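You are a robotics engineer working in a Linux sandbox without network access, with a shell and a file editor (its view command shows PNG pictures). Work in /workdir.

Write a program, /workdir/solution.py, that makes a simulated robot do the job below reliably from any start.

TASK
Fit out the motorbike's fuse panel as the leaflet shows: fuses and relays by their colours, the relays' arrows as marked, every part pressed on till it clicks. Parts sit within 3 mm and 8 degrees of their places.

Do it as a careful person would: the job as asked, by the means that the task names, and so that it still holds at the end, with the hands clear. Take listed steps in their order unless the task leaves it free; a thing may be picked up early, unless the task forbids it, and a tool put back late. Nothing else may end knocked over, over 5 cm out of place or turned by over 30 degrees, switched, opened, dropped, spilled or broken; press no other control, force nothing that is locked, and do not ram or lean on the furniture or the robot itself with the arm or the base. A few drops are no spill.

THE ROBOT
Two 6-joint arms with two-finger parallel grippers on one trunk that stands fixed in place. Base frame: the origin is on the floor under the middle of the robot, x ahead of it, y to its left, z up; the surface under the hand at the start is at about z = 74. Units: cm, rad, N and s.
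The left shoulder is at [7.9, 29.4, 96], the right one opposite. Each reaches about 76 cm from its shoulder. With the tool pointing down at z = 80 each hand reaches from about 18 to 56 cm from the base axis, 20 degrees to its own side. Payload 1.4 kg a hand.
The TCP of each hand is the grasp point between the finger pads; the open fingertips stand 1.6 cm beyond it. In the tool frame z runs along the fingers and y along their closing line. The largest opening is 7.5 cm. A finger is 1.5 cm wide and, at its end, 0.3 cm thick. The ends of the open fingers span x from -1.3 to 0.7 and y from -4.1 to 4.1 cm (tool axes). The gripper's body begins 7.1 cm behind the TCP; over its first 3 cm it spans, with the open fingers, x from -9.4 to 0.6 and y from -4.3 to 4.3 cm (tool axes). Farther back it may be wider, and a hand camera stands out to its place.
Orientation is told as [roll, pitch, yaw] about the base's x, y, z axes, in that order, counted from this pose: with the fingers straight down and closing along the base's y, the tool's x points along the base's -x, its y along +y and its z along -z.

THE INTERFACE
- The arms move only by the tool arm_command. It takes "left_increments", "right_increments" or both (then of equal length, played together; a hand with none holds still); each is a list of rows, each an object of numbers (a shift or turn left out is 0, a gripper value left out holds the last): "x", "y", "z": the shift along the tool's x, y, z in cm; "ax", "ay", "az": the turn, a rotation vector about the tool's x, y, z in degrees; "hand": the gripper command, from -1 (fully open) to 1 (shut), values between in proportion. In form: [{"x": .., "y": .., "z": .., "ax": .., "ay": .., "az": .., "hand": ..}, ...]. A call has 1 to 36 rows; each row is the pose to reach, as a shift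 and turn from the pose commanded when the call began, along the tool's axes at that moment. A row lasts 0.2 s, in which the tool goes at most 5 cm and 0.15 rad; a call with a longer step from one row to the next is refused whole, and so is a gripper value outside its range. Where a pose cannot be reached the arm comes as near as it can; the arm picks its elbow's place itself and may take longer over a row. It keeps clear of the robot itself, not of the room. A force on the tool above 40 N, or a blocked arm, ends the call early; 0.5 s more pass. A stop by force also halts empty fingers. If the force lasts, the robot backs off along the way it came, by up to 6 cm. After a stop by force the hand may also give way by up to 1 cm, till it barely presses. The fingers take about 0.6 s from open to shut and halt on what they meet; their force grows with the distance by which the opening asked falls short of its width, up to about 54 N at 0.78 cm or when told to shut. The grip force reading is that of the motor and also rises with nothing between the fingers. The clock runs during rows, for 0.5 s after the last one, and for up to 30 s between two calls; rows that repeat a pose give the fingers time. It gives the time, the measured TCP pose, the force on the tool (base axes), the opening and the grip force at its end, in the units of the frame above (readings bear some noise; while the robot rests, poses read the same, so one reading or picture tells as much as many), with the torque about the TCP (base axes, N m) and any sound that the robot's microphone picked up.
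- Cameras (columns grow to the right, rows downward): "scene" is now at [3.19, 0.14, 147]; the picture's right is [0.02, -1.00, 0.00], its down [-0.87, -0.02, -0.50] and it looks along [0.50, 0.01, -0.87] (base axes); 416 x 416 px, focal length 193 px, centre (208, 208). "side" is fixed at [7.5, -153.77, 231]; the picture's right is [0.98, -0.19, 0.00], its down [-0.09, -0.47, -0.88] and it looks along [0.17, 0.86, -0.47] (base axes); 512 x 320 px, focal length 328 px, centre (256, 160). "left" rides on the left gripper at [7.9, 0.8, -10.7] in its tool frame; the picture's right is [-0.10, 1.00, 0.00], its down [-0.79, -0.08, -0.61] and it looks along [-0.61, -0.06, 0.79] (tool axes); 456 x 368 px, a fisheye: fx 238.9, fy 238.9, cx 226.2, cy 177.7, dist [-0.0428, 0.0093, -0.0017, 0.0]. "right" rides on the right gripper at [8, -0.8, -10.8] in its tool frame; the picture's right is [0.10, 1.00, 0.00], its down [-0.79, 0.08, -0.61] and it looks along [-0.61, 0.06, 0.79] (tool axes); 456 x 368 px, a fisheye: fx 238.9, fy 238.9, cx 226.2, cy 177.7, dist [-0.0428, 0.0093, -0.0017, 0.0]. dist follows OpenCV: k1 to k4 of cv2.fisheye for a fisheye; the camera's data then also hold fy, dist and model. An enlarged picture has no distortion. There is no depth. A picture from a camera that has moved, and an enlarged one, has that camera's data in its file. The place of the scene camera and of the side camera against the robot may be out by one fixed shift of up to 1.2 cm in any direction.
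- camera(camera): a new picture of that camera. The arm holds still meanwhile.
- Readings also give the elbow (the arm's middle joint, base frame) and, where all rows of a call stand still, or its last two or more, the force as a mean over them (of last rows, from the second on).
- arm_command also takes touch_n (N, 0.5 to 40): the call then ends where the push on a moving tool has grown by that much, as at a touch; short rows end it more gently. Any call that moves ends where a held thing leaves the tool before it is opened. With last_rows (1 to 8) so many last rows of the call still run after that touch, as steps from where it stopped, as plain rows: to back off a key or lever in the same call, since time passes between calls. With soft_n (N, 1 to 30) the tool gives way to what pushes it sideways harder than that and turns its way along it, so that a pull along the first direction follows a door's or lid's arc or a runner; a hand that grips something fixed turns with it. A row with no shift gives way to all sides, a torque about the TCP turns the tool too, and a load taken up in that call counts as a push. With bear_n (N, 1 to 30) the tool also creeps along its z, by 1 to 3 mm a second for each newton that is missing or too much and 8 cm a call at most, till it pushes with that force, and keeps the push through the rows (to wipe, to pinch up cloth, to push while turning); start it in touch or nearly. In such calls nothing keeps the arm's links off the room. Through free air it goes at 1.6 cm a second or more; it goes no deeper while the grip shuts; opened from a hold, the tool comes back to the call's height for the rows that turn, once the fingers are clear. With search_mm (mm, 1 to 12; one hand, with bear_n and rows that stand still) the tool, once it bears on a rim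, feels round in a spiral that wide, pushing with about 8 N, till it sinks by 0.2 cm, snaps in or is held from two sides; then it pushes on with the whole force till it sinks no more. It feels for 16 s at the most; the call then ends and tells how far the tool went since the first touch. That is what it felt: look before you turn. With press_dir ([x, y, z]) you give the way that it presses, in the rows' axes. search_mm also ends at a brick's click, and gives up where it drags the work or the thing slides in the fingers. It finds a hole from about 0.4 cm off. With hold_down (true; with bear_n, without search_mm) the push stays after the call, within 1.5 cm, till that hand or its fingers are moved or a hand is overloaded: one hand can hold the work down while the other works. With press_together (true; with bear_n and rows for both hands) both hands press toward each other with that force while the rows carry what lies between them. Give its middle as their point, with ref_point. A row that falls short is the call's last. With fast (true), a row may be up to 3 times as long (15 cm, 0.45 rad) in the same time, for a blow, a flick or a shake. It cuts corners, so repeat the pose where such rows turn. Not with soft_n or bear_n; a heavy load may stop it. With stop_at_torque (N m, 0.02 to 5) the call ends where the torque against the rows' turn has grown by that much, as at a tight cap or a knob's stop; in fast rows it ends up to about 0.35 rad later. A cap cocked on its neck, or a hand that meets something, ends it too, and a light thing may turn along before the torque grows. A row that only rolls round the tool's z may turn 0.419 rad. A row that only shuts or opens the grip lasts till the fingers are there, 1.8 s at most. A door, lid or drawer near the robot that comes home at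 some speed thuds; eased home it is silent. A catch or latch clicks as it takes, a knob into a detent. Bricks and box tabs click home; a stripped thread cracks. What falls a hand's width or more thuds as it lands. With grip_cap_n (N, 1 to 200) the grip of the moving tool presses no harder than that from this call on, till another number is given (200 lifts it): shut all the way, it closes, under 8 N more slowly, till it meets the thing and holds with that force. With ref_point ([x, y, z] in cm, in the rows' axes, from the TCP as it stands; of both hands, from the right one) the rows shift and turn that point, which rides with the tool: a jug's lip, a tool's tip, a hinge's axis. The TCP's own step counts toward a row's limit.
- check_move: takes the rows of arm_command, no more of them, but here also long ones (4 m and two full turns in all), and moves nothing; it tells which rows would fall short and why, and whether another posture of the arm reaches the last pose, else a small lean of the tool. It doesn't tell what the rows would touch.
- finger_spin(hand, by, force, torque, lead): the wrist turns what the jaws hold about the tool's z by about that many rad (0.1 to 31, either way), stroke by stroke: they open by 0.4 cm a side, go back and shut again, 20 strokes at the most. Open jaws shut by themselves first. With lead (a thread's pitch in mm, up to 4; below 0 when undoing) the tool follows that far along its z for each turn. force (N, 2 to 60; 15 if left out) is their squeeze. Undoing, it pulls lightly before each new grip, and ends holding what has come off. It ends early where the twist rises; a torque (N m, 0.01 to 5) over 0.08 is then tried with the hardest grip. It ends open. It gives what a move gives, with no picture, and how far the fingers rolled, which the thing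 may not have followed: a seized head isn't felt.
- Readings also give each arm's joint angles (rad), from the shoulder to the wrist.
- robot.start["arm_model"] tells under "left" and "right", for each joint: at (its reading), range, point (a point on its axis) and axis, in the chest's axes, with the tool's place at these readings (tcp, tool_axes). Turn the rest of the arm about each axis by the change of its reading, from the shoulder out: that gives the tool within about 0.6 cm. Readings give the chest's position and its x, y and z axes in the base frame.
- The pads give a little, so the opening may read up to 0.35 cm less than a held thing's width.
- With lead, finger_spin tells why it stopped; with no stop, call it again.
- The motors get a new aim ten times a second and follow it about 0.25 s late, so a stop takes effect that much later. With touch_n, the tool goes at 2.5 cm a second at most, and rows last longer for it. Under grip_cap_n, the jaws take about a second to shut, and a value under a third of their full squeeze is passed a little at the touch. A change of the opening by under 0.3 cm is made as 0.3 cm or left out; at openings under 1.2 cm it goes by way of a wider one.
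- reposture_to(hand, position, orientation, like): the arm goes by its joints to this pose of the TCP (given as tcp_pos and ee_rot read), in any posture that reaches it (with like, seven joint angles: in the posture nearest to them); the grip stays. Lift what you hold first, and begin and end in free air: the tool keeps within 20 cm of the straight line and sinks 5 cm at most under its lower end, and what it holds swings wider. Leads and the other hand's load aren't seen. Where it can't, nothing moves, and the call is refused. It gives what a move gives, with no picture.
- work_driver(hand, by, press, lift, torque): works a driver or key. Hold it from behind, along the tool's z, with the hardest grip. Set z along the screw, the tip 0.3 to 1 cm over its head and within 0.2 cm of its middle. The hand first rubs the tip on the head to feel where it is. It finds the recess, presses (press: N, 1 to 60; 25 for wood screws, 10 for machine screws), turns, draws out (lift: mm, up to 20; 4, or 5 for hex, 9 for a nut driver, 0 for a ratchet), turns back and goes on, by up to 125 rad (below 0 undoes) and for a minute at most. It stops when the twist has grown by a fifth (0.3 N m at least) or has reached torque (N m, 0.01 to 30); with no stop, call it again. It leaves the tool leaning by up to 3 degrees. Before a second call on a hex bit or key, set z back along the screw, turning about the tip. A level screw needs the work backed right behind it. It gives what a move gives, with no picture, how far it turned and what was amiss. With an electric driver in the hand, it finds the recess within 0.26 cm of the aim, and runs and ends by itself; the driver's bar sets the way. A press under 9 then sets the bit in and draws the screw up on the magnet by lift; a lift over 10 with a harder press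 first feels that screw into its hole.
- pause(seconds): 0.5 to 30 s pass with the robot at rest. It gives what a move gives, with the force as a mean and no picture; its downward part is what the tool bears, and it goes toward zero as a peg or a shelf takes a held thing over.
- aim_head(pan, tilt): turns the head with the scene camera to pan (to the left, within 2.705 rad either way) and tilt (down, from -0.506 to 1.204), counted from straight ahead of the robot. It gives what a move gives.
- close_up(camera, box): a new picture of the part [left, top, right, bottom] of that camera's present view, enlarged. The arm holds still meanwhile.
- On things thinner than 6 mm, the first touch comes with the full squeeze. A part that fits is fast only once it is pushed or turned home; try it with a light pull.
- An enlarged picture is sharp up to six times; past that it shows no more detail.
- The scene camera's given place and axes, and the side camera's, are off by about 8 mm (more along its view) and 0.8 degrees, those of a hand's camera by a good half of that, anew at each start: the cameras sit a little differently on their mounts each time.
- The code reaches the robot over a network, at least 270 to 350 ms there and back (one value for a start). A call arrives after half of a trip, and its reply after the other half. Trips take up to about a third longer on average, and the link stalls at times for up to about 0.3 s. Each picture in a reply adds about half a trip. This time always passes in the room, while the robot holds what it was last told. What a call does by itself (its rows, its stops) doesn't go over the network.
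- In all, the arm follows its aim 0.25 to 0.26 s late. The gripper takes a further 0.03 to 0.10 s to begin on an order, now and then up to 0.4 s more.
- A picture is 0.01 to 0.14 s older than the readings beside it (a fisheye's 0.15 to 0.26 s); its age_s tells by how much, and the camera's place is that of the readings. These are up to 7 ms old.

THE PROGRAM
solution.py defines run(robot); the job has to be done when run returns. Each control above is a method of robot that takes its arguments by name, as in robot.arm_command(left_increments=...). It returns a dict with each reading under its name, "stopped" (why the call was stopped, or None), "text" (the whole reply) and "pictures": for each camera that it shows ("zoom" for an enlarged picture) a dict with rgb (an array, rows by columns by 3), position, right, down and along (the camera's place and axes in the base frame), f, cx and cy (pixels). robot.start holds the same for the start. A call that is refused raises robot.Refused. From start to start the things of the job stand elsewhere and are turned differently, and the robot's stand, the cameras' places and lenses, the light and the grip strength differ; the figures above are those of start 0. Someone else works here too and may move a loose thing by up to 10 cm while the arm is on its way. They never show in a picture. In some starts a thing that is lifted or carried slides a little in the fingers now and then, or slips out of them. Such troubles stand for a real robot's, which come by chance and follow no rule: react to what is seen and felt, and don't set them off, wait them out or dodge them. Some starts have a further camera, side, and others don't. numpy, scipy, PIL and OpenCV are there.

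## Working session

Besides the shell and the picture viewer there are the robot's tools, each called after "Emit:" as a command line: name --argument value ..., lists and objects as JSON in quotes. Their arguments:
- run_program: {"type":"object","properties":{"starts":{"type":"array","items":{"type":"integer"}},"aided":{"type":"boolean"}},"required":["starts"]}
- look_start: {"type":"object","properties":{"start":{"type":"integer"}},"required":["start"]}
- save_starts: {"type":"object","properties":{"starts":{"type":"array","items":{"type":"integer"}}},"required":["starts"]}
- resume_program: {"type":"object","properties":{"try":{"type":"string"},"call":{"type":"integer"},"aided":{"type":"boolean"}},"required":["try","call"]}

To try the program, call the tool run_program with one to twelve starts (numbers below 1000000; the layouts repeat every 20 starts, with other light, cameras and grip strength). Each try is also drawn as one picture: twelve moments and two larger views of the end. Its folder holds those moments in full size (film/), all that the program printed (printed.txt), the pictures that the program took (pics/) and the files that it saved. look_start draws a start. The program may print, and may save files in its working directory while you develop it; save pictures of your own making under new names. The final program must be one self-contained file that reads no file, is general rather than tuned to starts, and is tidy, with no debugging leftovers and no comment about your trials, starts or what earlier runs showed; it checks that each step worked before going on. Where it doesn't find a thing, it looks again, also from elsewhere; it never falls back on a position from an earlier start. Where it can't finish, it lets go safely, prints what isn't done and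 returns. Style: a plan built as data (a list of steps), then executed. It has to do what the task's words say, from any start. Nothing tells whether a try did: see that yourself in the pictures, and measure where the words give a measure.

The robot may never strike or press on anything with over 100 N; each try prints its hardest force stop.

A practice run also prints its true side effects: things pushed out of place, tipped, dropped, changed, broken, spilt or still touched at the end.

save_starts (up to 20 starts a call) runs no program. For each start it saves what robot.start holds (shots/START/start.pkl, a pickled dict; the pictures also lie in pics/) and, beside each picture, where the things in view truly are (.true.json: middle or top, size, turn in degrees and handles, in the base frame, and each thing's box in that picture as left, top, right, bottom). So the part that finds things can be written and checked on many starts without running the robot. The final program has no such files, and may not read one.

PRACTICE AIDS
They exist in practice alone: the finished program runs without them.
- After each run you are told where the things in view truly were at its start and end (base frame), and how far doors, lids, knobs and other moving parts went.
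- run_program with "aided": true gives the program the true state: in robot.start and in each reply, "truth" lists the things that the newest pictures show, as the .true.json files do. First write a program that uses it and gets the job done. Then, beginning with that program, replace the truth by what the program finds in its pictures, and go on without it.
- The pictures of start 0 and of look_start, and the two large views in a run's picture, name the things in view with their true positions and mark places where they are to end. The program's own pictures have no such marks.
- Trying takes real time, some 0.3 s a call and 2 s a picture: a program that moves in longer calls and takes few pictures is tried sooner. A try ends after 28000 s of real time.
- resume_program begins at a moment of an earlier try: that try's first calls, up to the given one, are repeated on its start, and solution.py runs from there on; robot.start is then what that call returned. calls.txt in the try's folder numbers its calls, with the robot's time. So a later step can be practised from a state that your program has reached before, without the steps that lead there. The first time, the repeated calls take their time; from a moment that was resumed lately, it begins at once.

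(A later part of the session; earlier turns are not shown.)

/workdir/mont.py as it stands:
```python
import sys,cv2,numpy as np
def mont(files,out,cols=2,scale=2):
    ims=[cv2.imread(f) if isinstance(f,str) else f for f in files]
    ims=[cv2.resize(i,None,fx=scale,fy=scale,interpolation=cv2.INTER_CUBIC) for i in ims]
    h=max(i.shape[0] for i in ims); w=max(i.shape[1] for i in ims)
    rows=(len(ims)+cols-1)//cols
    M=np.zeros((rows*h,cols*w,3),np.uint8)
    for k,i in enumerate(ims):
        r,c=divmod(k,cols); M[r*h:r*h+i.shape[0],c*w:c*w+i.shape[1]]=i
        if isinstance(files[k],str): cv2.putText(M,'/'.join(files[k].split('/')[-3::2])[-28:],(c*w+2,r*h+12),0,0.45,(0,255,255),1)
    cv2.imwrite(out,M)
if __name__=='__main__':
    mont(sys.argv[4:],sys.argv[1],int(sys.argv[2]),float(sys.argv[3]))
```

Emit:
run_program --starts '[136,148,100,103,106,109,111,113,114,115,122,125]'

```text
start 136: the program ran to its end; ended at 1877 s after 1024 calls; force stops 1, the hardest at 40 N; side effects: none; picture: runs/053_start136/film.png
truly, at the start (base frame, cm): yellow blade fuse middle [46.5, 19.1, 74.3], turned 75.0 degrees; red blade fuse middle [47.6, 32.1, 74.3], turned -97.0 degrees; blue blade fuse middle [47.1, 11.0, 74.3], turned 5.0 degrees; green blade fuse middle [36.5, 12.9, 74.3], turned 124.0 degrees; white relay middle [59.5, 28.7, 75.4], turned -12.0 degrees; blue relay middle [53.9, 29.9, 75.4], turned -141.0 degrees; flasher can middle [60.1, -18.2, 76.3], turned -164.0 degrees; red ignition unit middle [43.7, -16.5, 75.2], turned -165.0 degrees; clear fuse lid middle [39.1, 1.5, 75.2], turned -54.0 degrees; orange blade fuse middle [41.5, 17.0, 76.3], turned -90.0 degrees; fuse stand middle [41.5, 17.0, 75.0], turned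 -90.0 degrees; flasher stand middle [56.3, -13.4, 75.2], turned -88.0 degrees
truly, at the end (base frame, cm): yellow blade fuse middle [52.4, 6.1, 78.7], turned -90.0 degrees; red blade fuse middle [52.4, 10.9, 78.8], turned 90.0 degrees; blue blade fuse middle [52.4, 13.3, 78.7], turned 90.0 degrees; green blade fuse middle [52.4, 8.5, 78.7], turned -90.0 degrees; white relay middle [59.6, 12.5, 78.6], turned -90.0 degrees; blue relay middle [59.6, 5.9, 78.6], turned -90.0 degrees; flasher can middle [59.6, -0.9, 78.9], turned -90.0 degrees; red ignition unit middle [52.4, -0.9, 80.1], turned -90.0 degrees; clear fuse lid middle [52.4, 9.7, 78.8], turned 90.0 degrees
Another try at the yellow fuse, because the yellow fuse is not where it was seen.

start 148: the program ran to its end; ended at 2017 s after 1010 calls; force stops 1, the hardest at 40 N; side effects: none; picture: runs/053_start148/film.png
truly, at the start (base frame, cm): yellow blade fuse middle [45.5, 37.4, 74.3], turned -159.0 degrees; red blade fuse middle [39.3, 33.7, 74.3], turned -149.0 degrees; blue blade fuse middle [46.5, 16.4, 74.3], turned -108.0 degrees; green blade fuse middle [36.2, 16.1, 74.3], turned 51.0 degrees; white relay middle [51.8, 34.5, 75.4], turned 57.0 degrees; blue relay middle [51.2, 22.9, 76.1], turned 90.0 degrees; flasher can middle [67.4, -9.7, 75.5], turned 91.0 degrees; red ignition unit middle [35.7, 6.6, 75.2], turned 44.0 degrees; clear fuse lid middle [38.7, -5.8, 75.2], turned -133.0 degrees; orange blade fuse middle [41.5, 22.0, 76.3], turned -90.0 degrees; fuse stand middle [41.5, 22.0, 75.0], turned -90.0 degrees; relay stand middle [57.9, 27.7, 75.2], turned -88.0 degrees; flasher stand middle [56.0, -7.5, 75.2], turned -90.0 degrees
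truly, at the end (base frame, cm): yellow blade fuse middle [52.4, 11.1, 78.7], turned -90.0 degrees; red blade fuse middle [52.4, 15.9, 78.7], turned 90.0 degrees; blue blade fuse middle [52.4, 18.3, 78.7], turned -90.0 degrees; green blade fuse middle [52.4, 13.5, 78.7], turned -90.0 degrees; white relay middle [59.6, 17.5, 78.6], turned -90.0 degrees; blue relay middle [59.6, 10.9, 78.6], turned -90.0 degrees; flasher can middle [59.6, 4.1, 78.9], turned 91.0 degrees; red ignition unit middle [52.4, 4.1, 80.1], turned 90.0 degrees; clear fuse lid middle [52.4, 14.7, 78.8], turned -90.0 degrees; orange blade fuse middle [41.5, 22.0, 76.3], turned -90.0 degrees
Another try at the ignition unit, because the ignition unit did not find its socket.
Another try at the yellow fuse, because the yellow fuse has slid in the right hand.
Another try at the yellow fuse, because the yellow fuse has slid in the right hand.
Another try at the blue fuse, because the right hand missed the blue fuse.

start 100: the program ran to its end; ended at 1812 s after 946 calls; force stops 0; side effects: none; picture: runs/053_start100/film.png
truly, at the start (base frame, cm): yellow blade fuse middle [31.0, 11.0, 74.3], turned 90.0 degrees; red blade fuse middle [30.7, 29.9, 74.3], turned -55.0 degrees; blue blade fuse middle [39.7, -4.4, 74.3], turned -1.0 degrees; green blade fuse middle [28.9, 3.0, 74.3], turned -67.0 degrees; white relay middle [46.9, 26.0, 75.4], turned -44.0 degrees; blue relay middle [41.1, 25.5, 75.4], turned 138.0 degrees; flasher can middle [61.2, 11.9, 75.5], turned -102.0 degrees; red ignition unit middle [31.6, -8.6, 75.2], turned -152.0 degrees; clear fuse lid middle [34.6, -19.5, 75.2], turned 49.0 degrees; orange blade fuse middle [36.5, 12.0, 76.3],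 turned -90.0 degrees; fuse stand middle [36.5, 12.0, 75.0], turned -90.0 degrees; relay stand middle [48.8, 19.6, 75.2], turned -108.0 degrees; float chamber lid middle [58.7, 36.2, 77.2], turned -90.0 degrees; flasher stand middle [51.0, -17.5, 75.2], turned -90.0 degrees; brass float middle [65.2, 31.5, 77.8], turned -90.0 degrees; black carburettor top middle [64.0, 41.5, 77.2], turned -90.0 degrees
truly, at the end (base frame, cm): yellow blade fuse middle [47.4, 1.1, 78.7], turned -90.0 degrees; red blade fuse middle [47.4, 5.9, 78.7], turned -90.0 degrees; blue blade fuse middle [47.4, 8.3, 78.7], turned -90.0 degrees; green blade fuse middle [47.4, 3.5, 78.7], turned -90.0 degrees; white relay middle [54.6, 7.5, 78.6], turned -90.0 degrees; blue relay middle [54.6, 0.9, 78.6], turned -91.0 degrees; flasher can middle [54.6, -5.9, 78.9], turned 90.0 degrees; red ignition unit middle [47.4, -5.9, 80.1], turned -90.0 degrees; clear fuse lid middle [47.4, 4.7, 78.8], turned 90.0 degrees
Another try at the white relay, because the white relay has slid in the left hand.
Another try at the flasher can, because the flasher can is not where it was seen.

start 103: the program ran to its end; ended at 1665 s after 862 calls; force stops 0; side effects: none; picture: runs/053_start103/film.png
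truly, at the start (base frame, cm): yellow blade fuse middle [37.3, 39.3, 74.3], turned 106.0 degrees; red blade fuse middle [28.7, 38.5, 74.3], turned -104.0 degrees; blue blade fuse middle [26.5, 27.6, 74.3], turned 59.0 degrees; green blade fuse middle [36.6, 14.2, 74.3], turned 159.0 degrees; white relay middle [56.4, 27.1, 75.4], turned 43.0 degrees; blue relay middle [42.9, 35.9, 75.4], turned 164.0 degrees; flasher can middle [23.6, 5.4, 75.5], turned 75.0 degrees; red ignition unit middle [32.4, 4.7, 75.2], turned -111.0 degrees; clear fuse lid middle [31.3, -7.4, 75.2], turned 55.0 degrees; orange blade fuse middle [31.5, 22.0, 76.3], turned -90.0 degrees; fuse stand middle [31.5, 22.0, 75.0], turned -90.0 degrees; relay stand middle [42.7, 31.0, 75.2], turned -101.0 degrees; flasher stand middle [46.0, -7.5, 75.2], turned -90.0 degrees; float chamber lid middle [53.7, 46.2, 77.2], turned -90.0 degrees; brass float middle [60.2, 41.5, 77.8], turned -90.0 degrees; carburettor parts board middle [60.5, 46.5, 77.0], turned -90.0 degrees
truly, at the end (base frame, cm): yellow blade fuse middle [42.4, 11.1, 78.7], turned -90.0 degrees; red blade fuse middle [42.4, 15.9, 78.7], turned 90.0 degrees; blue blade fuse middle [42.4, 18.3, 78.7], turned 90.0 degrees; green blade fuse middle [42.4, 13.5, 78.7], turned 90.0 degrees; white relay middle [49.6, 17.5, 78.6], turned -89.0 degrees; blue relay middle [49.6, 10.9, 78.6], turned -89.0 degrees; flasher can middle [49.6, 4.1, 78.9], turned -91.0 degrees; red ignition unit middle [42.4, 4.1, 80.1], turned 90.0 degrees; clear fuse lid middle [42.4, 14.7, 78.8], turned 90.0 degrees; float chamber lid middle [53.7, 46.2, 77.2], turned -90.0 degrees; relay stand middle [42.7, 31.0, 75.2], turned -101.0 degrees; black carburettor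 top middle [59.0, 51.5, 77.2], turned -90.0 degrees; orange blade fuse middle [31.5, 22.0, 76.3], turned -90.0 degrees; fuse stand middle [31.5, 22.0, 75.0], turned -90.0 degrees

start 106: the program ran to its end; ended at 1959 s after 999 calls; force stops 0; side effects: none; picture: runs/053_start106/film.png
truly, at the start (base frame, cm): yellow blade fuse middle [35.9, 16.5, 74.3], turned -73.0 degrees; red blade fuse middle [35.4, 5.6, 74.3], turned 104.0 degrees; blue blade fuse middle [46.0, 6.8, 74.3], turned -35.0 degrees; green blade fuse middle [47.2, 0.0, 74.9], turned 146.0 degrees; white relay middle [56.2, 18.6, 75.4], turned -177.0 degrees; blue relay middle [52.7, 8.7, 75.8], turned 93.0 degrees; flasher can middle [42.4, -3.9, 75.5], turned 123.0 degrees; red ignition unit middle [65.9, -20.9, 75.2], turned 14.0 degrees; clear fuse lid middle [41.6, -23.2, 75.2], turned -32.0 degrees; orange blade fuse middle [41.5, 7.0, 76.3], turned -90.0 degrees; fuse stand middle [41.5, 7.0, 75.0], turned -90.0 degrees; relay stand middle [56.4, 14.1, 75.2], turned -89.0 degrees; flasher stand middle [56.2, -24.7, 75.2], turned -87.0 degrees; float chamber lid middle [63.7, 31.2, 77.2], turned -90.0 degrees
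truly, at the end (base frame, cm): yellow blade fuse middle [52.4, -3.9, 78.7], turned -90.0 degrees; red blade fuse middle [52.4, 0.9, 78.7], turned 90.0 degrees; blue blade fuse middle [52.4, 3.3, 78.7], turned -90.0 degrees; green blade fuse middle [52.4, -1.5, 78.7], turned -90.0 degrees; white relay middle [59.6, 2.5, 78.6], turned -90.0 degrees; blue relay middle [59.6, -4.1, 78.6], turned -90.0 degrees; flasher can middle [59.6, -10.9, 78.9], turned -91.0 degrees; red ignition unit middle [52.4, -10.9, 80.1], turned -90.0 degrees; clear fuse lid middle [52.4, -0.3, 78.8], turned 90.0 degrees

start 109: the program ran to its end; ended at 1822 s after 927 calls; force stops 0; side effects: none; picture: runs/053_start109/film.png
truly, at the start (base frame, cm): yellow blade fuse middle [40.2, 37.9, 74.3], turned -70.0 degrees; red blade fuse middle [41.2, 27.9, 74.3], turned 86.0 degrees; blue blade fuse middle [32.0, 23.9, 74.3], turned 10.0 degrees; green blade fuse middle [40.5, 18.6, 74.3], turned 18.0 degrees; white relay middle [57.3, 32.0, 75.4], turned 30.0 degrees; blue relay middle [50.0, 37.1, 75.4], turned 122.0 degrees; flasher can middle [30.3, -4.9, 75.5], turned -77.0 degrees; red ignition unit middle [44.1, -2.3, 76.7], turned -170.0 degrees; clear fuse lid middle [36.6, 8.2, 75.2], turned -161.0 degrees; orange blade fuse middle [36.5, 22.0, 76.3], turned -90.0 degrees; fuse stand middle [36.5, 22.0, 75.0], turned -90.0 degrees; flasher stand middle [51.0, -7.6, 75.2], turned -89.0 degrees; relay stand middle [51.9, 26.9, 75.2], turned -91.0 degrees; float chamber lid middle [58.7, 46.2, 77.2], turned -90.0 degrees
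truly, at the end (base frame, cm): yellow blade fuse middle [47.4, 11.1, 78.7], turned -90.0 degrees; red blade fuse middle [47.4, 15.9, 78.7], turned 90.0 degrees; blue blade fuse middle [47.4, 18.3, 78.7], turned 90.0 degrees; green blade fuse middle [47.4, 13.5, 78.7], turned 90.0 degrees; white relay middle [54.6, 17.5, 78.6], turned -90.0 degrees; blue relay middle [54.6, 10.9, 78.6], turned -90.0 degrees; flasher can middle [54.6, 4.1, 78.9], turned -90.0 degrees; red ignition unit middle [47.4, 4.1, 80.1], turned -90.0 degrees; clear fuse lid middle [47.4, 14.7, 78.8], turned 90.0 degrees; float chamber lid middle [58.7, 46.2, 77.2], turned -90.0 degrees; orange blade fuse middle [36.5, 22.0, 76.3], turned -90.0 degrees
Another try at the red fuse, because the red fuse has slid in the right hand.

start 111: the program ran to its end; ended at 1914 s after 971 calls; force stops 0; side effects: none; picture: runs/053_start111/film.png
truly, at the start (base frame, cm): yellow blade fuse middle [41.1, 28.3, 74.3], turned -26.0 degrees; red blade fuse middle [42.4, 16.3, 74.7], turned -180.0 degrees; blue blade fuse middle [41.6, -4.6, 74.3], turned -160.0 degrees; green blade fuse middle [40.2, 2.9, 74.3], turned -49.0 degrees; white relay middle [61.4, 29.5, 75.4], turned -18.0 degrees; blue relay middle [46.5, 31.2, 75.4], turned 150.0 degrees; flasher can middle [64.5, 2.7, 75.5], turned 5.0 degrees; red ignition unit middle [40.9, -14.0, 75.2], turned -72.0 degrees; clear fuse lid middle [32.6, -3.5, 75.2], turned 92.0 degrees; orange blade fuse middle [36.5, 17.0, 76.3], turned -90.0 degrees; fuse stand middle [36.5, 17.0, 75.0], turned -90.0 degrees; relay stand middle [51.0, 23.5, 75.2], turned -90.0 degrees; float chamber lid middle [58.7, 41.2, 77.2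], turned -90.0 degrees; brass float middle [65.2, 36.5, 77.8], turned -90.0 degrees; flasher stand middle [51.1, -12.2, 75.2], turned -98.0 degrees; carburettor parts board middle [65.5, 41.5, 77.0], turned -90.0 degrees
truly, at the end (base frame, cm): yellow blade fuse middle [47.4, 6.1, 78.7], turned -90.0 degrees; red blade fuse middle [47.4, 10.9, 78.7], turned -90.0 degrees; blue blade fuse middle [47.4, 13.3, 78.7], turned -90.0 degrees; green blade fuse middle [47.4, 8.5, 78.7], turned -90.0 degrees; white relay middle [54.6, 12.5, 78.6], turned -90.0 degrees; blue relay middle [54.6, 5.9, 78.6], turned -90.0 degrees; flasher can middle [54.6, -0.9, 78.9], turned 90.0 degrees; red ignition unit middle [47.4, -0.9, 80.1], turned 91.0 degrees; clear fuse lid middle [47.4, 9.7, 78.8], turned 90.0 degrees; float chamber lid middle [58.7, 41.2, 77.2], turned -90.0 degrees

start 113: the program ran to its end; ended at 2082 s after 1000 calls; force stops 0; side effects: none; picture: runs/053_start113/film.png
truly, at the start (base frame, cm): yellow blade fuse middle [39.6, 42.5, 74.3], turned 172.0 degrees; red blade fuse middle [39.0, 37.2, 74.3], turned 48.0 degrees; blue blade fuse middle [41.7, 21.4, 74.3], turned 144.0 degrees; green blade fuse middle [38.3, 10.3, 74.3], turned -171.0 degrees; white relay middle [48.8, 38.0, 75.4], turned 165.0 degrees; blue relay middle [48.3, 30.0, 77.4], turned 86.0 degrees; flasher can middle [57.3, -5.1, 75.5], turned -56.0 degrees; red ignition unit middle [46.1, -2.8, 76.4], turned -147.0 degrees; clear fuse lid middle [35.8, -4.3, 75.2], turned -78.0 degrees; orange blade fuse middle [36.5, 22.0, 76.3], turned -90.0 degrees; fuse stand middle [36.5, 22.0, 75.0], turned -90.0 degrees; relay stand middle [52.1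, 29.8, 75.2], turned -94.0 degrees; flasher stand middle [48.7, -9.5, 75.2], turned -94.0 degrees; float chamber lid middle [58.7, 46.2, 77.2], turned -90.0 degrees; brass float middle [65.2, 41.5, 77.8], turned -90.0 degrees; carburettor parts board middle [65.5, 46.5, 77.0], turned -90.0 degrees
truly, at the end (base frame, cm): yellow blade fuse middle [47.4, 11.1, 78.7], turned 90.0 degrees; red blade fuse middle [47.4, 15.9, 78.7], turned 90.0 degrees; blue blade fuse middle [47.4, 18.3, 78.7], turned -90.0 degrees; green blade fuse middle [47.4, 13.5, 78.7], turned -90.0 degrees; white relay middle [54.6, 17.5, 78.6], turned -90.0 degrees; blue relay middle [54.6, 10.9, 78.6], turned -90.0 degrees; flasher can middle [54.6, 4.1, 78.9], turned 90.0 degrees; red ignition unit middle [47.4, 4.1, 80.1], turned -90.0 degrees; clear fuse lid middle [32.8, -5.0, 75.7], turned -79.0 degrees; float chamber lid middle [58.7, 46.2, 77.2], turned -90.0 degrees; orange blade fuse middle [36.5, 22.0, 76.3], turned -90.0 degrees
Another try at the flasher can, because the flasher can has slid in the right hand.
Another try at the blue fuse, because the left hand missed the blue fuse.
Another try at the lid, because the left hand missed the lid.
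Another try at the lid, because the lid cannot be grasped as it lies.
Another try at the lid, because the lid cannot be grasped as it lies.
Another try at the lid, because the lid is not where it was seen.
Another try at the lid, because the lid is not where it was seen.
Another try at the lid, because the lid cannot be grasped as it lies.
Another try at the lid, because the lid is not where it was seen.
Another try at the lid, because the left hand missed the lid.
Another try at the lid, because the lid cannot be grasped as it lies.
Another try at the lid, because the lid cannot be grasped as it lies.
Stopped because the lid cannot be grasped as it lies. Not done: fit the lid.

start 114: the program ran to its end; ended at 1705 s after 871 calls; force stops 0; side effects: none; picture: runs/053_start114/film.png
truly, at the start (base frame, cm): yellow blade fuse middle [36.4, 29.1, 74.3], turned -118.0 degrees; red blade fuse middle [41.7, 19.6, 74.3], turned -166.0 degrees; blue blade fuse middle [30.9, 20.4, 74.3], turned -155.0 degrees; green blade fuse middle [30.9, -0.3, 74.3], turned 123.0 degrees; white relay middle [62.0, 27.2, 75.4], turned 159.0 degrees; blue relay middle [46.5, 31.4, 75.4], turned 21.0 degrees; flasher can middle [32.6, 5.0, 75.5], turned -7.0 degrees; red ignition unit middle [47.4, -8.6, 76.7], turned 102.0 degrees; clear fuse lid middle [36.8, -7.5, 75.2], turned -93.0 degrees; orange blade fuse middle [36.5, 17.0, 76.3], turned -90.0 degrees; fuse stand middle [36.5, 17.0, 75.0], turned -90.0 degrees; relay stand middle [49.9, 25.9, 75.2], turned -97.0 degrees; flasher stand middle [54.0, -13.9, 75.2], turned -88.0 degrees; float chamber lid middle [58.7, 41.2, 77.2], turned -90.0 degrees; brass float middle [65.2, 36.5, 77.8],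 turned -90.0 degrees
truly, at the end (base frame, cm): yellow blade fuse middle [47.4, 6.1, 78.7], turned -90.0 degrees; red blade fuse middle [47.4, 10.9, 78.7], turned 90.0 degrees; blue blade fuse middle [47.4, 13.3, 78.7], turned -90.0 degrees; green blade fuse middle [47.4, 8.5, 78.7], turned 90.0 degrees; white relay middle [54.6, 12.5, 78.6], turned -90.0 degrees; blue relay middle [54.6, 5.9, 78.6], turned -90.0 degrees; flasher can middle [54.6, -0.9, 78.9], turned -90.0 degrees; red ignition unit middle [47.4, -0.9, 80.1], turned 90.0 degrees; clear fuse lid middle [47.4, 9.7, 78.8], turned -90.0 degrees; float chamber lid middle [58.7, 41.2, 77.2], turned -90.0 degrees

start 115: the program ran to its end; ended at 1689 s after 872 calls; force stops 0; side effects: none; picture: runs/053_start115/film.png
truly, at the start (base frame, cm): yellow blade fuse middle [38.2, 26.8, 74.3], turned -166.0 degrees; red blade fuse middle [41.9, 13.9, 74.3], turned -173.0 degrees; blue blade fuse middle [24.8, 14.5, 74.3], turned -77.0 degrees; green blade fuse middle [23.9, 0.0, 74.3], turned -107.0 degrees; white relay middle [59.6, 11.6, 76.0], turned -14.0 degrees; blue relay middle [50.7, 23.3, 75.4], turned -25.0 degrees; flasher can middle [49.2, -14.2, 75.5], turned 79.0 degrees; red ignition unit middle [34.2, -8.4, 75.2], turned 128.0 degrees; clear fuse lid middle [26.3, -8.8, 75.2], turned -79.0 degrees; orange blade fuse middle [31.5, 12.0, 76.3], turned -90.0 degrees; fuse stand middle [31.5, 12.0, 75.0], turned -90.0 degrees; flasher stand middle [41.9, -17.1, 75.2], turned -105.0 degrees; relay stand middle [52.3, 17.6, 75.2], turned -110.0 degrees; float chamber lid middle [53.7, 36.2, 77.2], turned -90.0 degrees; carburettor parts board middle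 [60.5, 36.5, 77.0], turned -90.0 degrees; black carburettor top middle [59.0, 41.5, 77.2], turned -90.0 degrees
truly, at the end (base frame, cm): yellow blade fuse middle [42.4, 1.1, 78.8], turned 90.0 degrees; red blade fuse middle [42.4, 5.9, 78.7], turned -90.0 degrees; blue blade fuse middle [42.4, 8.3, 78.7], turned 90.0 degrees; green blade fuse middle [42.4, 3.5, 78.7], turned 90.0 degrees; white relay middle [49.6, 7.4, 78.6], turned -90.0 degrees; blue relay middle [49.6, 0.9, 78.6], turned -90.0 degrees; flasher can middle [49.6, -5.9, 78.9], turned -91.0 degrees; red ignition unit middle [42.4, -5.9, 80.1], turned 90.0 degrees; clear fuse lid middle [42.4, 4.7, 78.8], turned -90.0 degrees; float chamber lid middle [53.7, 36.2, 77.2], turned -90.0 degrees; black carburettor top middle [59.0, 41.5, 77.2], turned -90.0 degrees

start 122: the program ran to its end; ended at 1973 s after 1022 calls; force stops 1, the hardest at 40 N; side effects: none; picture: runs/053_start122/film.png
truly, at the start (base frame, cm): yellow blade fuse middle [31.3, 36.8, 74.3], turned 144.0 degrees; red blade fuse middle [38.0, 26.9, 74.3], turned 3.0 degrees; blue blade fuse middle [31.9, 8.0, 74.3], turned 77.0 degrees; green blade fuse middle [35.3, 15.0, 74.3], turned -146.0 degrees; white relay middle [58.0, 31.3, 75.4], turned 131.0 degrees; blue relay middle [41.1, 35.3, 75.4], turned 33.0 degrees; flasher can middle [54.4, 3.9, 77.0], turned 94.0 degrees; red ignition unit middle [24.4, 16.2, 75.2], turned -103.0 degrees; clear fuse lid middle [30.9, -8.7, 75.2], turned -6.0 degrees; orange blade fuse middle [31.5, 22.0, 76.3], turned -90.0 degrees; fuse stand middle [31.5, 22.0, 75.0], turned -90.0 degrees; flasher stand middle [46.0, -7.5, 75.2], turned -90.0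 degrees; relay stand middle [49.3, 26.9, 75.2], turned -90.0 degrees; float chamber lid middle [53.7, 46.2, 77.2], turned -90.0 degrees; brass float middle [60.2, 41.5, 77.8], turned -90.0 degrees; carburettor parts board middle [60.5, 46.5, 77.0], turned -90.0 degrees
truly, at the end (base frame, cm): yellow blade fuse middle [42.4, 11.1, 78.7], turned -90.0 degrees; red blade fuse middle [42.4, 15.9, 78.8], turned -90.0 degrees; blue blade fuse middle [42.4, 18.3, 78.7], turned -90.0 degrees; green blade fuse middle [42.4, 13.5, 78.7], turned 90.0 degrees; white relay middle [49.6, 17.5, 78.6], turned -90.0 degrees; blue relay middle [49.6, 10.9, 78.6], turned -90.0 degrees; flasher can middle [49.6, 4.1, 78.9], turned -90.0 degrees; red ignition unit middle [42.4, 4.1, 80.1], turned 90.0 degrees; clear fuse lid middle [42.4, 14.7, 78.8], turned -90.0 degrees; float chamber lid middle [53.7, 46.2, 77.2], turned -90.0 degrees; black carburettor top middle [59.0, 51.5, 77.2], turned -90.0 degrees; orange blade fuse middle [31.5, 22.0, 76.3], turned -90.0 degrees; fuse stand middle [31.5, 22.0, 75.0], turned -90.0 degrees; brass float middle [60.2, 41.5, 77.8], turned -90.0 degrees; carburettor parts board middle [60.5, 46.5, 77.0], turned -90.0 degrees; relay stand middle [49.3, 26.9, 75.2], turned -90.0 degrees
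Another try at the blue relay, because the blue relay is not where it was seen.
Another try at the lid, because the lid has slid in the left hand.

start 125: the program ran to its end; ended at 1878 s after 973 calls; force stops 0; side effects: none; picture: runs/053_start125/film.png
truly, at the start (base frame, cm): yellow blade fuse middle [33.1, 23.8, 74.3], turned 80.0 degrees; red blade fuse middle [39.4, 29.7, 74.3], turned -170.0 degrees; blue blade fuse middle [31.2, 7.5, 74.3], turned -59.0 degrees; green blade fuse middle [30.0, 14.8, 74.3], turned 175.0 degrees; white relay middle [57.6, 12.2, 76.2], turned 90.0 degrees; blue relay middle [42.5, 21.5, 75.4], turned 36.0 degrees; flasher can middle [58.7, -15.3, 75.5], turned 3.0 degrees; red ignition unit middle [39.8, -11.2, 75.2], turned -117.0 degrees; clear fuse lid middle [35.3, -3.1, 75.2], turned -15.0 degrees; orange blade fuse middle [36.5, 12.0, 76.3], turned -90.0 degrees; fuse stand middle [36.5, 12.0, 75.0], turned -90.0 degrees; relay stand middle [51.1, 17.3, 75.2], turned -89.0 degrees; flasher stand middle [50.6, -19.5, 75.2], turned -85.0 degrees; float chamber lid middle [58.7, 36.2, 77.2], turned -90.0 degrees
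truly, at the end (base frame, cm): yellow blade fuse middle [47.4, 1.1, 78.7], turned -90.0 degrees; red blade fuse middle [47.4, 5.9, 78.8], turned 90.0 degrees; blue blade fuse middle [47.4, 8.3, 78.7], turned -90.0 degrees; green blade fuse middle [47.4, 3.5, 78.7], turned 90.0 degrees; white relay middle [54.6, 7.5, 78.6], turned -90.0 degrees; blue relay middle [54.6, 0.9, 78.6], turned -90.0 degrees; flasher can middle [54.6, -5.9, 78.9], turned -90.0 degrees; red ignition unit middle [47.4, -5.9, 80.1], turned 90.0 degrees; clear fuse lid middle [47.4, 4.7, 78.8], turned -90.0 degrees; float chamber lid middle [58.7, 36.2, 77.2], turned -90.0 degrees
Another try at the blue relay, because the blue relay has slid in the left hand.
Another try at the flasher can, because the flasher can has slid in the left hand.
```

```bash
cd /workdir && md5sum solution.py && ls runs/053_start113 runs/053_start113/film && ls runs/053_start113/pics | grep png | tail -70 | tr '\n' ' '; cat src/h_survey.py
```

```text
1ab40be5ff1275550e41509eec3a1b68  solution.py
runs/053_start113:
calls.txt
film
film.png
pics
printed.txt
solution.py

runs/053_start113/film:
00_0s.png
01_68s.png
02_120s.png
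03_200s.png
04_315s.png
05_498s.png
06_695s.png
07_906s.png
08_1122s.png
09_1383s.png
10_1712s.png
11_2082s.png
774_zoom.png 784_zoom.png 792_zoom.png 793_zoom.png 796_zoom.png 797_zoom.png 800_zoom.png 805_zoom.png 812_zoom.png 826_zoom.png 828_zoom.png 831_zoom.png 832_zoom.png 834_zoom.png 835_zoom.png 837_zoom.png 838_zoom.png 850_zoom.png 854_zoom.png 858_zoom.png 859_zoom.png 864_zoom.png 865_zoom.png 868_zoom.png 869_zoom.png 885_zoom.png 887_zoom.png 888_zoom.png 891_zoom.png 892_zoom.png 895_zoom.png 901_zoom.png 907_zoom.png 917_zoom.png 918_zoom.png 921_zoom.png 922_zoom.png 925_zoom.png 927_zoom.png 928_zoom.png 931_zoom.png 932_zoom.png 935_zoom.png 938_zoom.png 939_zoom.png 942_zoom.png 943_zoom.png 946_zoom.png 949_zoom.png 951_zoom.png 952_zoom.png 955_zoom.png 956_zoom.png 959_zoom.png 962_zoom.png 965_zoom.png 970_zoom.png 972_zoom.png 973_zoom.png 976_zoom.png 977_zoom.png 980_zoom.png 983_zoom.png 985_zoom.png 986_zoom.png 989_zoom.png 990_zoom.png 993_zoom.png 997_zoom.png 999_zoom.png # ---------------------------------------------------------------- finding the loose things

WORK_AREA = level(SQUARE * (26, 37) + (-1, 7), 0)
LOOKALIKES = {'white relay': ['flasher can'], 'flasher can': ['white relay']}
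UPRIGHT = spread((1.5, 1.5, 0.25), (0.5, 0.5, 8))


def greenness(view):
    """How much each pixel has the table's colour."""
    green = chroma(view.rgb) @ HUE[PAINT['green']]
    u = view.project(level(np.mgrid[-22:14, -24:30].reshape(2, -1).T, 0)).round().astype(int)
    x, y = u[((u >= 0) & (u < view.size)).all(1)].T
    return smooth(green / max(np.percentile(green[y, x], 75) if len(x) else 0, 0.02), 0.3, 0.75)


def find_leaflet(view):
    """The leaflet's pose, by the line along which its white foot meets the table."""
    light = view.rgb.mean(2) / np.median(view.rgb)
    green = greenness(view)
    cues = view.but(rgb=np.dstack([green, (1 - green) * smooth(light, 0.9, 1.3)]).astype(np.float32))
    poses = (shift(np.arange(9, 30, 0.15)[:, None, None] * EX) @ turn(EZ, np.arange(-30, 30, 0.7))).reshape(-1, 4, 4)
    along = np.arange(-32, 32.5, 0.5)
    table, paper = (cues.sample(view.project(apply(poses, along[:, None] * EY + 0.4 * way))) for way in (-EX, EZ))
    foot = (table[..., 0] - table[..., 1]).clip(0) * paper[..., 1]
    best = foot.sum(1).argmax()
    sums = np.convolve(foot[best], np.ones(int(4 * LEAFLET.high[1])), 'same')
    log('leaflet', sums.max(), deg(poses[best]), along[sums.argmax()])  # dbg
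    return poses[best] @ shift(along[sums.argmax()] * EY)


def first_hits(view, u, things):
    """The point on some things that each pixel shows, and its paint."""
    eye, rays = view.camera[:3, 3], view.ray(u) @ view.camera[:3, :3].T
    depth, paint = np.full(len(u), 200.0), np.zeros(len(u), int)
    for shape, T in things:
        far, solid, _ = shape.cast(apply(inv(T), eye), rays @ T[:3, :3])
        depth, paint = np.minimum(depth, far), np.where(far < depth, shape.paint[solid], paint)
    return eye + rays * depth[:, None], paint


def unexplained(view, paint):
    """A view of how much each pixel looks like a paint where no known thing would."""
    c, light = chroma(view.rgb), view.rgb.mean(2) / np.median(view.rgb.mean(2))
    grid = np.mgrid[:view.size[1]:2, :view.size[0]:2][::-1].transpose(1, 2, 0)
    known = first_hits(view, grid.reshape(-1, 2), view.screens[2:])[1].reshape(grid.shape[:2])

    def showing(*paints):
        return cv2.resize(cv2.dilate(np.isin(known, paints).astype(np.uint8), np.ones((3, 3))), view.size.tolist())

    if paint in VIVID:
        cue = smooth(c @ HUE[paint], 0.08, 0.18) * ((c @ HUE[VIVID].T).argmax(2) == VIVID.index(paint))
        cue *= 1 - showing(paint, PAINT['hidden'])
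    else:
        green, table = greenness(view), np.zeros(light.shape, np.uint8)
        surely = cv2.erode((green > 0.9).astype(np.uint8), np.ones((9, 9)))
        outline = cv2.convexHull(cv2.findNonZero(surely)) if surely.any() else view.size * (SQUARE > 0)
        cv2.fillConvexPoly(table, outline, 1)
        cue = table * (1 - green) * (1 - smooth(norm(c, axis=2), 0.06, 0.12)) * smooth(light, 0.3, 1.3)
        cue *= np.where(showing(PAINT['dark']), smooth(light, 0.9, 1.3), 1)
        cue *= 1 - showing(*(PAINT[name] for name in ('white', 'grey', 'metal', 'hidden')))
    cv2.imwrite('/tmp/cue%d.png' % paint, 255 * cue) if VERBOSE else 0  # dbg
    return view.but(rgb=np.dstack([cue] * 3).astype(np.float32))


def likely_places(cues, shape, count):
    """The points at which the strongest patches of a shape's size would lie."""
    size = min(shape.span, 3) * cues.f / cues.camera[2, 3] / 2.5
    blob = cv2.GaussianBlur(cues.rgb[..., 0], (0, 0), size)
    y, x = np.nonzero((blob == cv2.dilate(blob, np.ones((int(3 * size) | 1,) * 2))) & (blob > 0.04))
    X = first_hits(cues, np.c_[x, y][np.argsort(-blob[y, x])], cues.screens)[0]
    sight = X - cues.camera[:3, 3]
    X += sight / sight[:, 2:] * (shape.high - shape.low).min() / 2
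    return X[(X[:, 2] < 8) & (np.abs(X[:, :2] - (-1, 9)) < (28, 40)).all(1)][:count]


class Surveyor(Bench):
    """Keeps track of the fixtures and the parts with the head camera, and with the hands' where that fails."""

    def screened(self, view, arm=None, but=None):
        """A view of the head or of an arm, with all known things but a part as its screens."""
        arms = self.other(arm).things() + arm.things()[:2] if arm else self.arms[0].things() + self.arms[1].things()
        return view.but(screens=self.things(but=but) + arms)

    def find_fixtures(self, view):
        self.fixtures['leaflet'] = LEAFLET, find_leaflet(view)
        for name, (shape, around, radius) in FIXTURES.items():
            old = self.fixtures.pop(name, None)
            clear = self.screened(view)
            if not old or recognise(clear, shape, [(0, old[1])], spread(0.1, 0.5))[0] < 0.35:
                middle, turns = shift((*around, 0)), turn(EZ, np.arange(-45, 46, 3))
                guesses = candidates(clear, shape, middle @ turns, radius, 4, 4 * shape.span + 30)
                score, T = recognise(clear, shape, guesses + [(0, middle)], UPRIGHT)
                log('fixture', name, score, deg(T))  # dbg
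                old = (shape, shift(-T[2, 3] * EZ) @ T) if score > 0.2 else old
            if old:
                self.fixtures[name] = old

    def sunk(self, part, poses):
        """How far a part at some poses reaches into the fixed things. The stands have pockets for blades and plugs."""
        points = np.vstack([part.corners, (part.corners + part.shape.middle) / 2])
        pairs = (points, self.ground), (points[points[:, 2] >= 0], self.fixtures.values())
        return -np.minimum(*(clearance(apply(poses, X), np.zeros(len(X)), things, 0.1) for X, things in pairs))

    def match(self, view, part, guesses, doubt):
        """The best score and pose of a part from some candidates, each drawn toward the camera out of fixed things."""
        found = []
        for guess in guesses:
            score, T = recognise(view, part.shape, [guess], doubt)
            poses = shift(np.arange(0, 6, 0.2)[:, None] * unit(view.camera[:3, 3] - apply(T, part.shape.middle))) @ T
            depth = self.sunk(part, poses)
            if depth[0] > 0.6:
                score, T = recognise(view, part.shape, [(0, poses[np.argmax(depth < 0.2)])], doubt / 10)
            found.append((score, T))
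        return max(found, key=lambda f: f[0])

    def spot(self, view, part, least, arm=None):
        """Search a view for a part, believe a match that scores more than the least, and give the score to beat.

        A place counts for less if it is on top of the panel, or if the part has been looked for there in vain.
        """
        view, doubt = self.screened(view, arm, part), spread(0.6, 10, shift(part.shape.middle))
        cues = unexplained(view, part.shape.paint[0])
        for X in likely_places(cues, part.shape, 5):
            guesses = candidates(view, part.shape, part.lying(X, range(0, 360, 18)), 0.5 + part.shape.span / 2, 3, 40)
            score, T = self.match(view, part, guesses, doubt)
            cover = cues.patches(part.shape, T)[0].mean() if score else 0
            doubts = [X[2] > TOP] + [norm(X - place) < 2.5 for place in part.missed_at]
            score *= smooth(cover, 0, 0.4) * 0.6 ** sum(doubts)
            log('  place', part.name, X, score, cover, T[:3, 2]) if VERBOSE and score > .05 else 0  # dbg
            if score > least:
                least, part.belief = score, Belief(T, doubt)
        log('spot', part.name, least, part.middle if part.belief else None)  # dbg
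        return least

    def survey(self, wanted=None):
        """Bring what is known of the loose things up to date with the head camera."""
        self.park(*self.arms)
        view = self.overview(WORK_AREA)
        self.find_fixtures(view)
        loose = [part for part in self.parts.values() if not part.seated and not part.hand]
        for part in [part for part in loose if part.belief]:
            doubt = spread(0.25, 2, shift(part.shape.middle))
            if recognise(self.screened(view, but=part), part.shape, [(0, part.pose)], doubt)[0] <= 0.3:
                part.belief = None
        loose.sort(key=lambda part: (part.shape.paint[0] not in VIVID, part.round, -part.shape.span))
        for least, part in itertools.product((0.5, 0.12), loose):
            if not part.belief:
                self.spot(view, part, 0.12 if part is wanted else least)
        show('survey', view, *self.things()[3:], gains=self.gains)  # dbg

    def stand(self, X, arms, toward=EZ, distances=(17, 22, 28), but=None, beside=None):
        """Bring one of the arms to where its camera sees a point, from about one of the given directions.

        The other arm is parked, unless the view is taken beside it.
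        """
        turns = aimed(*(self.rng.uniform(lo, hi, 2500) for lo, hi in ((-150, 150), (0, 85), (-180, 180))))
        options, others = [], beside.things() if beside else []
        for arm, distance in itertools.product(arms, distances):
            poses = arm.standpoints(X, distance, turns)
            q, margin = arm.reach(poses)
            eyes = (poses @ arm.eye)[:, :3, 3]
            astray = norm(unit(eyes - X)[:, None] - unit(toward).reshape(-1, 3), axis=2).min(1)
            cost = (6 * astray ** 2 + shortfall(margin, 0.08, 0.4) + distance / 7 + 0.25 * np.abs(q - arm.q).max(1)
                    + 0.6 * poses[:, 2, 2] + norm(X[:2] - arm.base[:2, 3]) / 15)
            i = np.argsort(cost)[:min(300, np.isfinite(cost).sum())]
            cost[i] += shortfall(arm.room(q[i], self.things() + others), 2.0, 3.0)
            cost[i] += 4 * blocked(X, unit(eyes[i] - X), distance, self.things(but=but) + others)
            options += [(cost[k], arm, poses[k]) for k in i if np.isfinite(cost[k])]
        if not options:
            raise Trouble('no hand can get a view')
        _, arm, T = min(options, key=lambda option: option[0])
        if not beside:
            self.park(self.other(arm))
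        self.go(arm, T)
        self.link.call('pause', seconds=0.5)
        return arm

    def locate(self, part):
        """Find a part with the head camera, or else with the hands' cameras from above and behind what may hide it."""
        self.survey(part)
        best = 1.0 if part.belief else 0.15
        for x, y in ((8, 14), (8, -12), (-16, -8), (-4, 0), (-12, 18), (-10, 36)):
            if best > 0.45:
                return
            X = np.array([x, y, 0.0]) + self.rng.uniform(-2, 2, 3) * (1, 1, 0)
            arm = self.stand(X, self.arms, EZ + 0.15 * EX, (32, 38))
            view = arm.view(X, 15)
            best = self.spot(view, part, best, arm)
            show('search', view, *self.things()[3:])  # dbg
        if not part.belief:
            part.missed_at = []
            raise Trouble(f'the {part.name} is nowhere to be seen')

    def examine(self, part):
        """Look closely at a part and at what is near it, from two or three sides, to learn how they lie."""
        X = part.middle
        arm = self.stand(X, self.arms, but=part)
        views = [arm.view(X, part.shape.span + 2, self.things(arm, part)[2:])]
        score, T = self.identify(views[0], part, X, 1.8, 0.6)
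        show('examine', views[0], (part.shape, T))  # dbg
        for rival in [self.parts[name] for name in LOOKALIKES.get(part.name, ())]:
            if score < 0.7 and not rival.seated:
                other, S = self.identify(views[0].but(screens=self.things(arm, part, rival)[2:]), rival, X, 1.8, 0.6)
                if other > max(score, 0.4):
                    score, rival.belief = 0, Belief(S, spread(0.6, 5))
        if score > 0.2:
            part.belief, part.arrow = Belief(T, spread(0.6, 5)), None if part.arrow is None else np.zeros(4)
            part.read_arrow(views[0])
            self.examine_neighbours(arm, part)
            score = self.confirm(arm, part, views)
        if score < max(0.45 - 0.03 * len(part.missed_at), 0.3):
            self.lose(part)

    @staticmethod
    def lose(part):
        part.missed_at.append(part.middle)
        part.belief = None
        raise Trouble(f'the {part.name} is not where it was seen')

    def confirm(self, arm, part, views):
        """Take views from other sides till they agree on how a part lies, and tell how well they do."""
        guesses, top = [(part.pose, views[0])], part.pose[:3, 2]
        side = top if not part.arrow_known and abs(top[2]) < 0.8 else (part.middle - views[0].camera[:3, 3]) * (1, 1, 0)
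        for sides in (unit(side), np.outer((1, -1), np.cross(EZ, unit(side)))):
            self.stand(part.middle, [arm], sides + 1.2 * EZ, but=part)
            views.append(arm.view(part.middle, part.shape.span + 1.5, self.things(arm, part)[2:]))
            guesses.append((self.identify(views[-1], part, part.middle, 1.0, 0.6)[1], views[-1]))
            trials = [consensus([own] + [view for view in views if view is not own], part.shape, T @ over)
                      for T, own in guesses for over in part.flips]
            trials = [(score * smooth(-self.sunk(part, belief.T), -1.0, -0.4), length, belief)
                      for score, length, belief in trials]
            score, _, part.belief = max(trials, key=lambda trial: (trial[0] - 0.3) * trial[1])
            part.arrow = None if part.arrow is None else np.zeros(4)
            for view in views:
                part.read_arrow(view)
            log('confirm', part.name, np.array([t[0] for t in trials]), part.middle, part.pose[:3, 2]); show('confirm', views[-1], (part.shape, part.pose))  # dbg
            if score > 0.55:
                break
        return score

    def identify(self, view, part, X, radius, enough):
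        """The score and pose of a part near a point: lying in one of its ways or, if none fits enough, leaning."""
        doubt = spread(0.8, 11, shift(part.shape.middle))
        best = self.match(view, part, candidates(view, part.shape, part.lying(X, range(0, 360, 12)), radius, 8), doubt)
        log('identify', part.name, best[0], best[1][:3, 2])  # dbg
        if best[0] < enough:
            leaning = part.lying(X, [0], pose(Rotation.random(1200, np.random.default_rng(3)).as_matrix()))
            other = self.match(view, part, candidates(view, part.shape, leaning, radius, 12), doubt)
            log('  leaning', other[0], other[1][:3, 2])  # dbg
            best = other if other[0] > best[0] + 0.03 else best
        score, T = best
        sight, lowest = apply(T, part.shape.middle) - view.camera[:3, 3], apply(T, part.corners)[:, 2].min()
        return score, shift(-sight * lowest / sight[2] * (lowest < 0.45)) @ T

    def examine_neighbours(self, arm, part):
        X, reach = part.middle[None], [part.shape.span + 5]
        stands = [name for name in FIXTURES if name in self.fixtures
                  and self.fixtures[name][0].gap(apply(inv(self.fixtures[name][1]), X), reach) < reach]
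        parts = [p for p in self.parts.values() if p.belief and not p.seated and p is not part
                 and p.shape.gap(apply(inv(p.pose), X), reach) < reach]
        if stands or parts:
            view = arm.view(part.middle, reach[0] + 4)
            for other in parts:
                clear = view.but(screens=view.screens + self.things(arm, other)[2:])
                score, T = self.identify(clear, other, other.middle, 1.2, 0.4)
                other.belief = Belief(T, spread(0.6, 5)) if score > 0.25 else other.belief
            for name in stands:
                shape, T = self.fixtures.pop(name)
                fit = best_fit(self.screened(view, arm), shape, T, spread((0.4, 0.4, 0.03), (0.1, 0.1, 1.5)), 0.6)
                log('stand', name, fit.score, deg(inv(T) @ fit.T))  # dbg
                self.fixtures[name] = shape, fit.T if fit.score > 0.35 else T
            show('neighbours', view, *self.things()[3:])  # dbg

    def look(self, arm, part, radius, doubt=0.12):
        """Check with a hand's camera that a part lies where it is believed to, unless hidden, and refine that."""
        view = arm.view(part.middle, part.shape.span + radius + 0.4, self.things(arm, part)[1:])
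        prior = part.belief.moved(more=spread(doubt, 0.6, shift(part.shape.middle)))
        belief, fit = prior.after(view, part.shape, radius, 0.04)
        log('look', part.name, fit.score, int(fit.length), agreement(view, part.shape, fit.T), apply(belief.T, part.shape.middle), deg(inv(part.belief.T) @ belief.T)); show('look', view, (part.shape, fit.T))  # dbg
        if fit.length < 300:
            return
        if fit.score * agreement(view, part.shape, fit.T) < 0.2:
            self.lose(part)
        part.belief = belief
        part.read_arrow(view)
```

View /workdir/runs/053_start113/film.png

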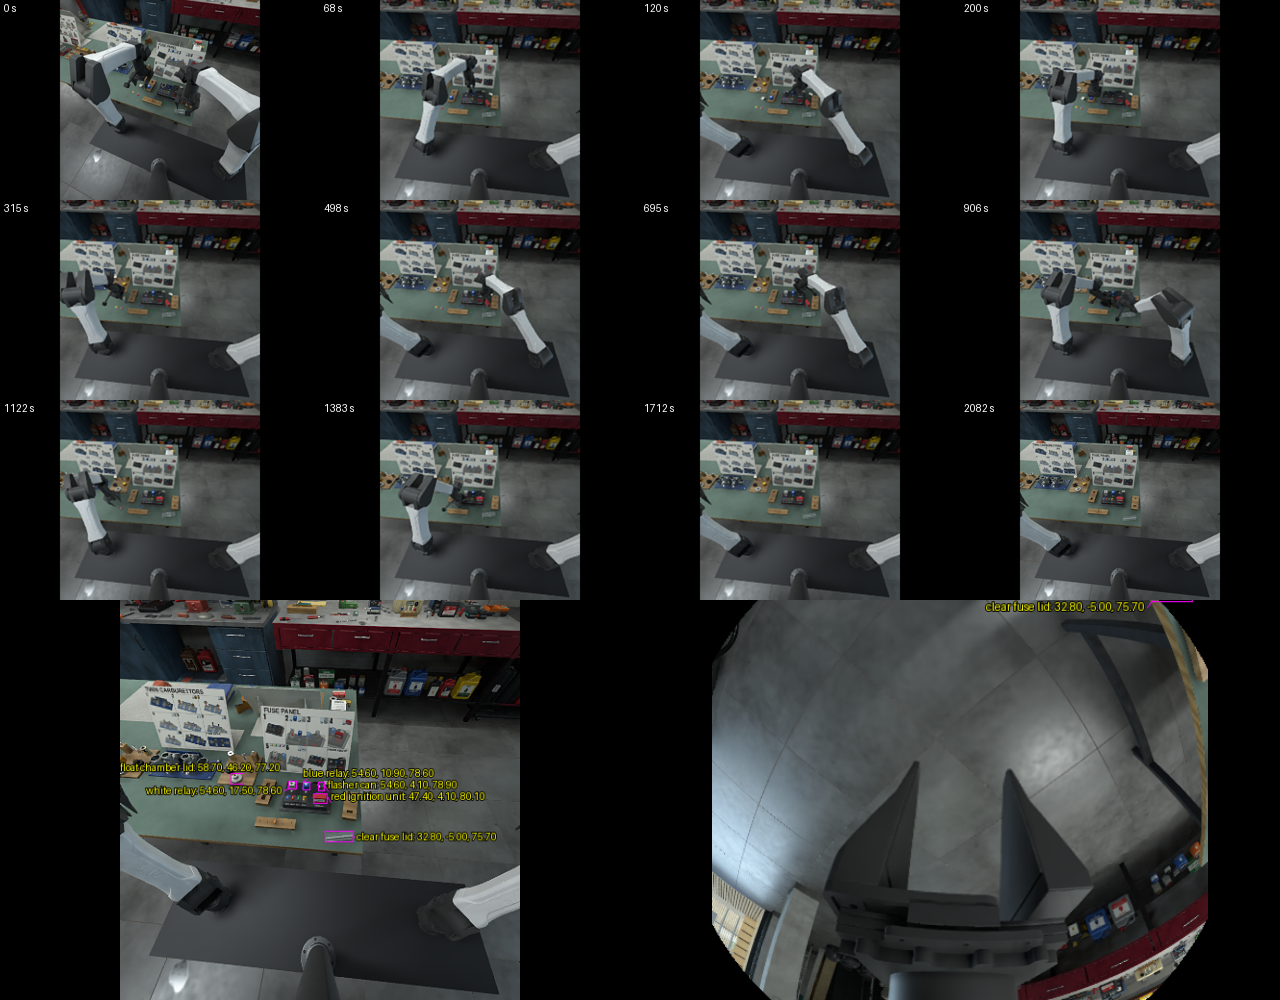

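```bash
cd /workdir && P=runs/053_start113/pics; sed -n 884,925p runs/053_start113/calls.txt | tr '\n' ';'; python3 mont.py /tmp/m.png 4 0.75 $P/{887,888,891,892,895,901,907,917,918,921,922,925}_zoom.png
```

```text
884 1729.8 s close_up;885 1738.3 s arm_command;886 1739.6 s pause;887 1739.9 s close_up;888 1751.6 s arm_command;889 1751.9 s close_up;890 1752.4 s close_up;891 1759.0 s arm_command;892 1760.2 s pause;893 1760.6 s close_up;894 1765.7 s close_up;895 1769.6 s arm_command;896 1771.0 s pause;897 1771.2 s close_up;898 1780.3 s arm_command;899 1781.6 s pause;900 1781.9 s close_up;901 1795.8 s arm_command;902 1800.5 s arm_command;903 1800.8 s close_up;904 1802.5 s arm_command;905 1803.7 s arm_command;906 1805.0 s arm_command;907 1805.3 s close_up;908 1809.9 s arm_command;909 1810.2 s close_up;910 1810.7 s close_up;911 1817.4 s arm_command;912 1818.8 s pause;913 1819.1 s close_up;914 1823.8 s close_up;915 1828.0 s arm_command;916 1829.3 s pause;917 1829.6 s close_up;918 1839.9 s arm_command;919 1841.2 s pause;920 1841.5 s close_up;921 1857.2 s arm_command;922 1857.5 s close_up;923 1857.9 s close_up;924 1863.0 s arm_command;925 1864.3 s pause;
```

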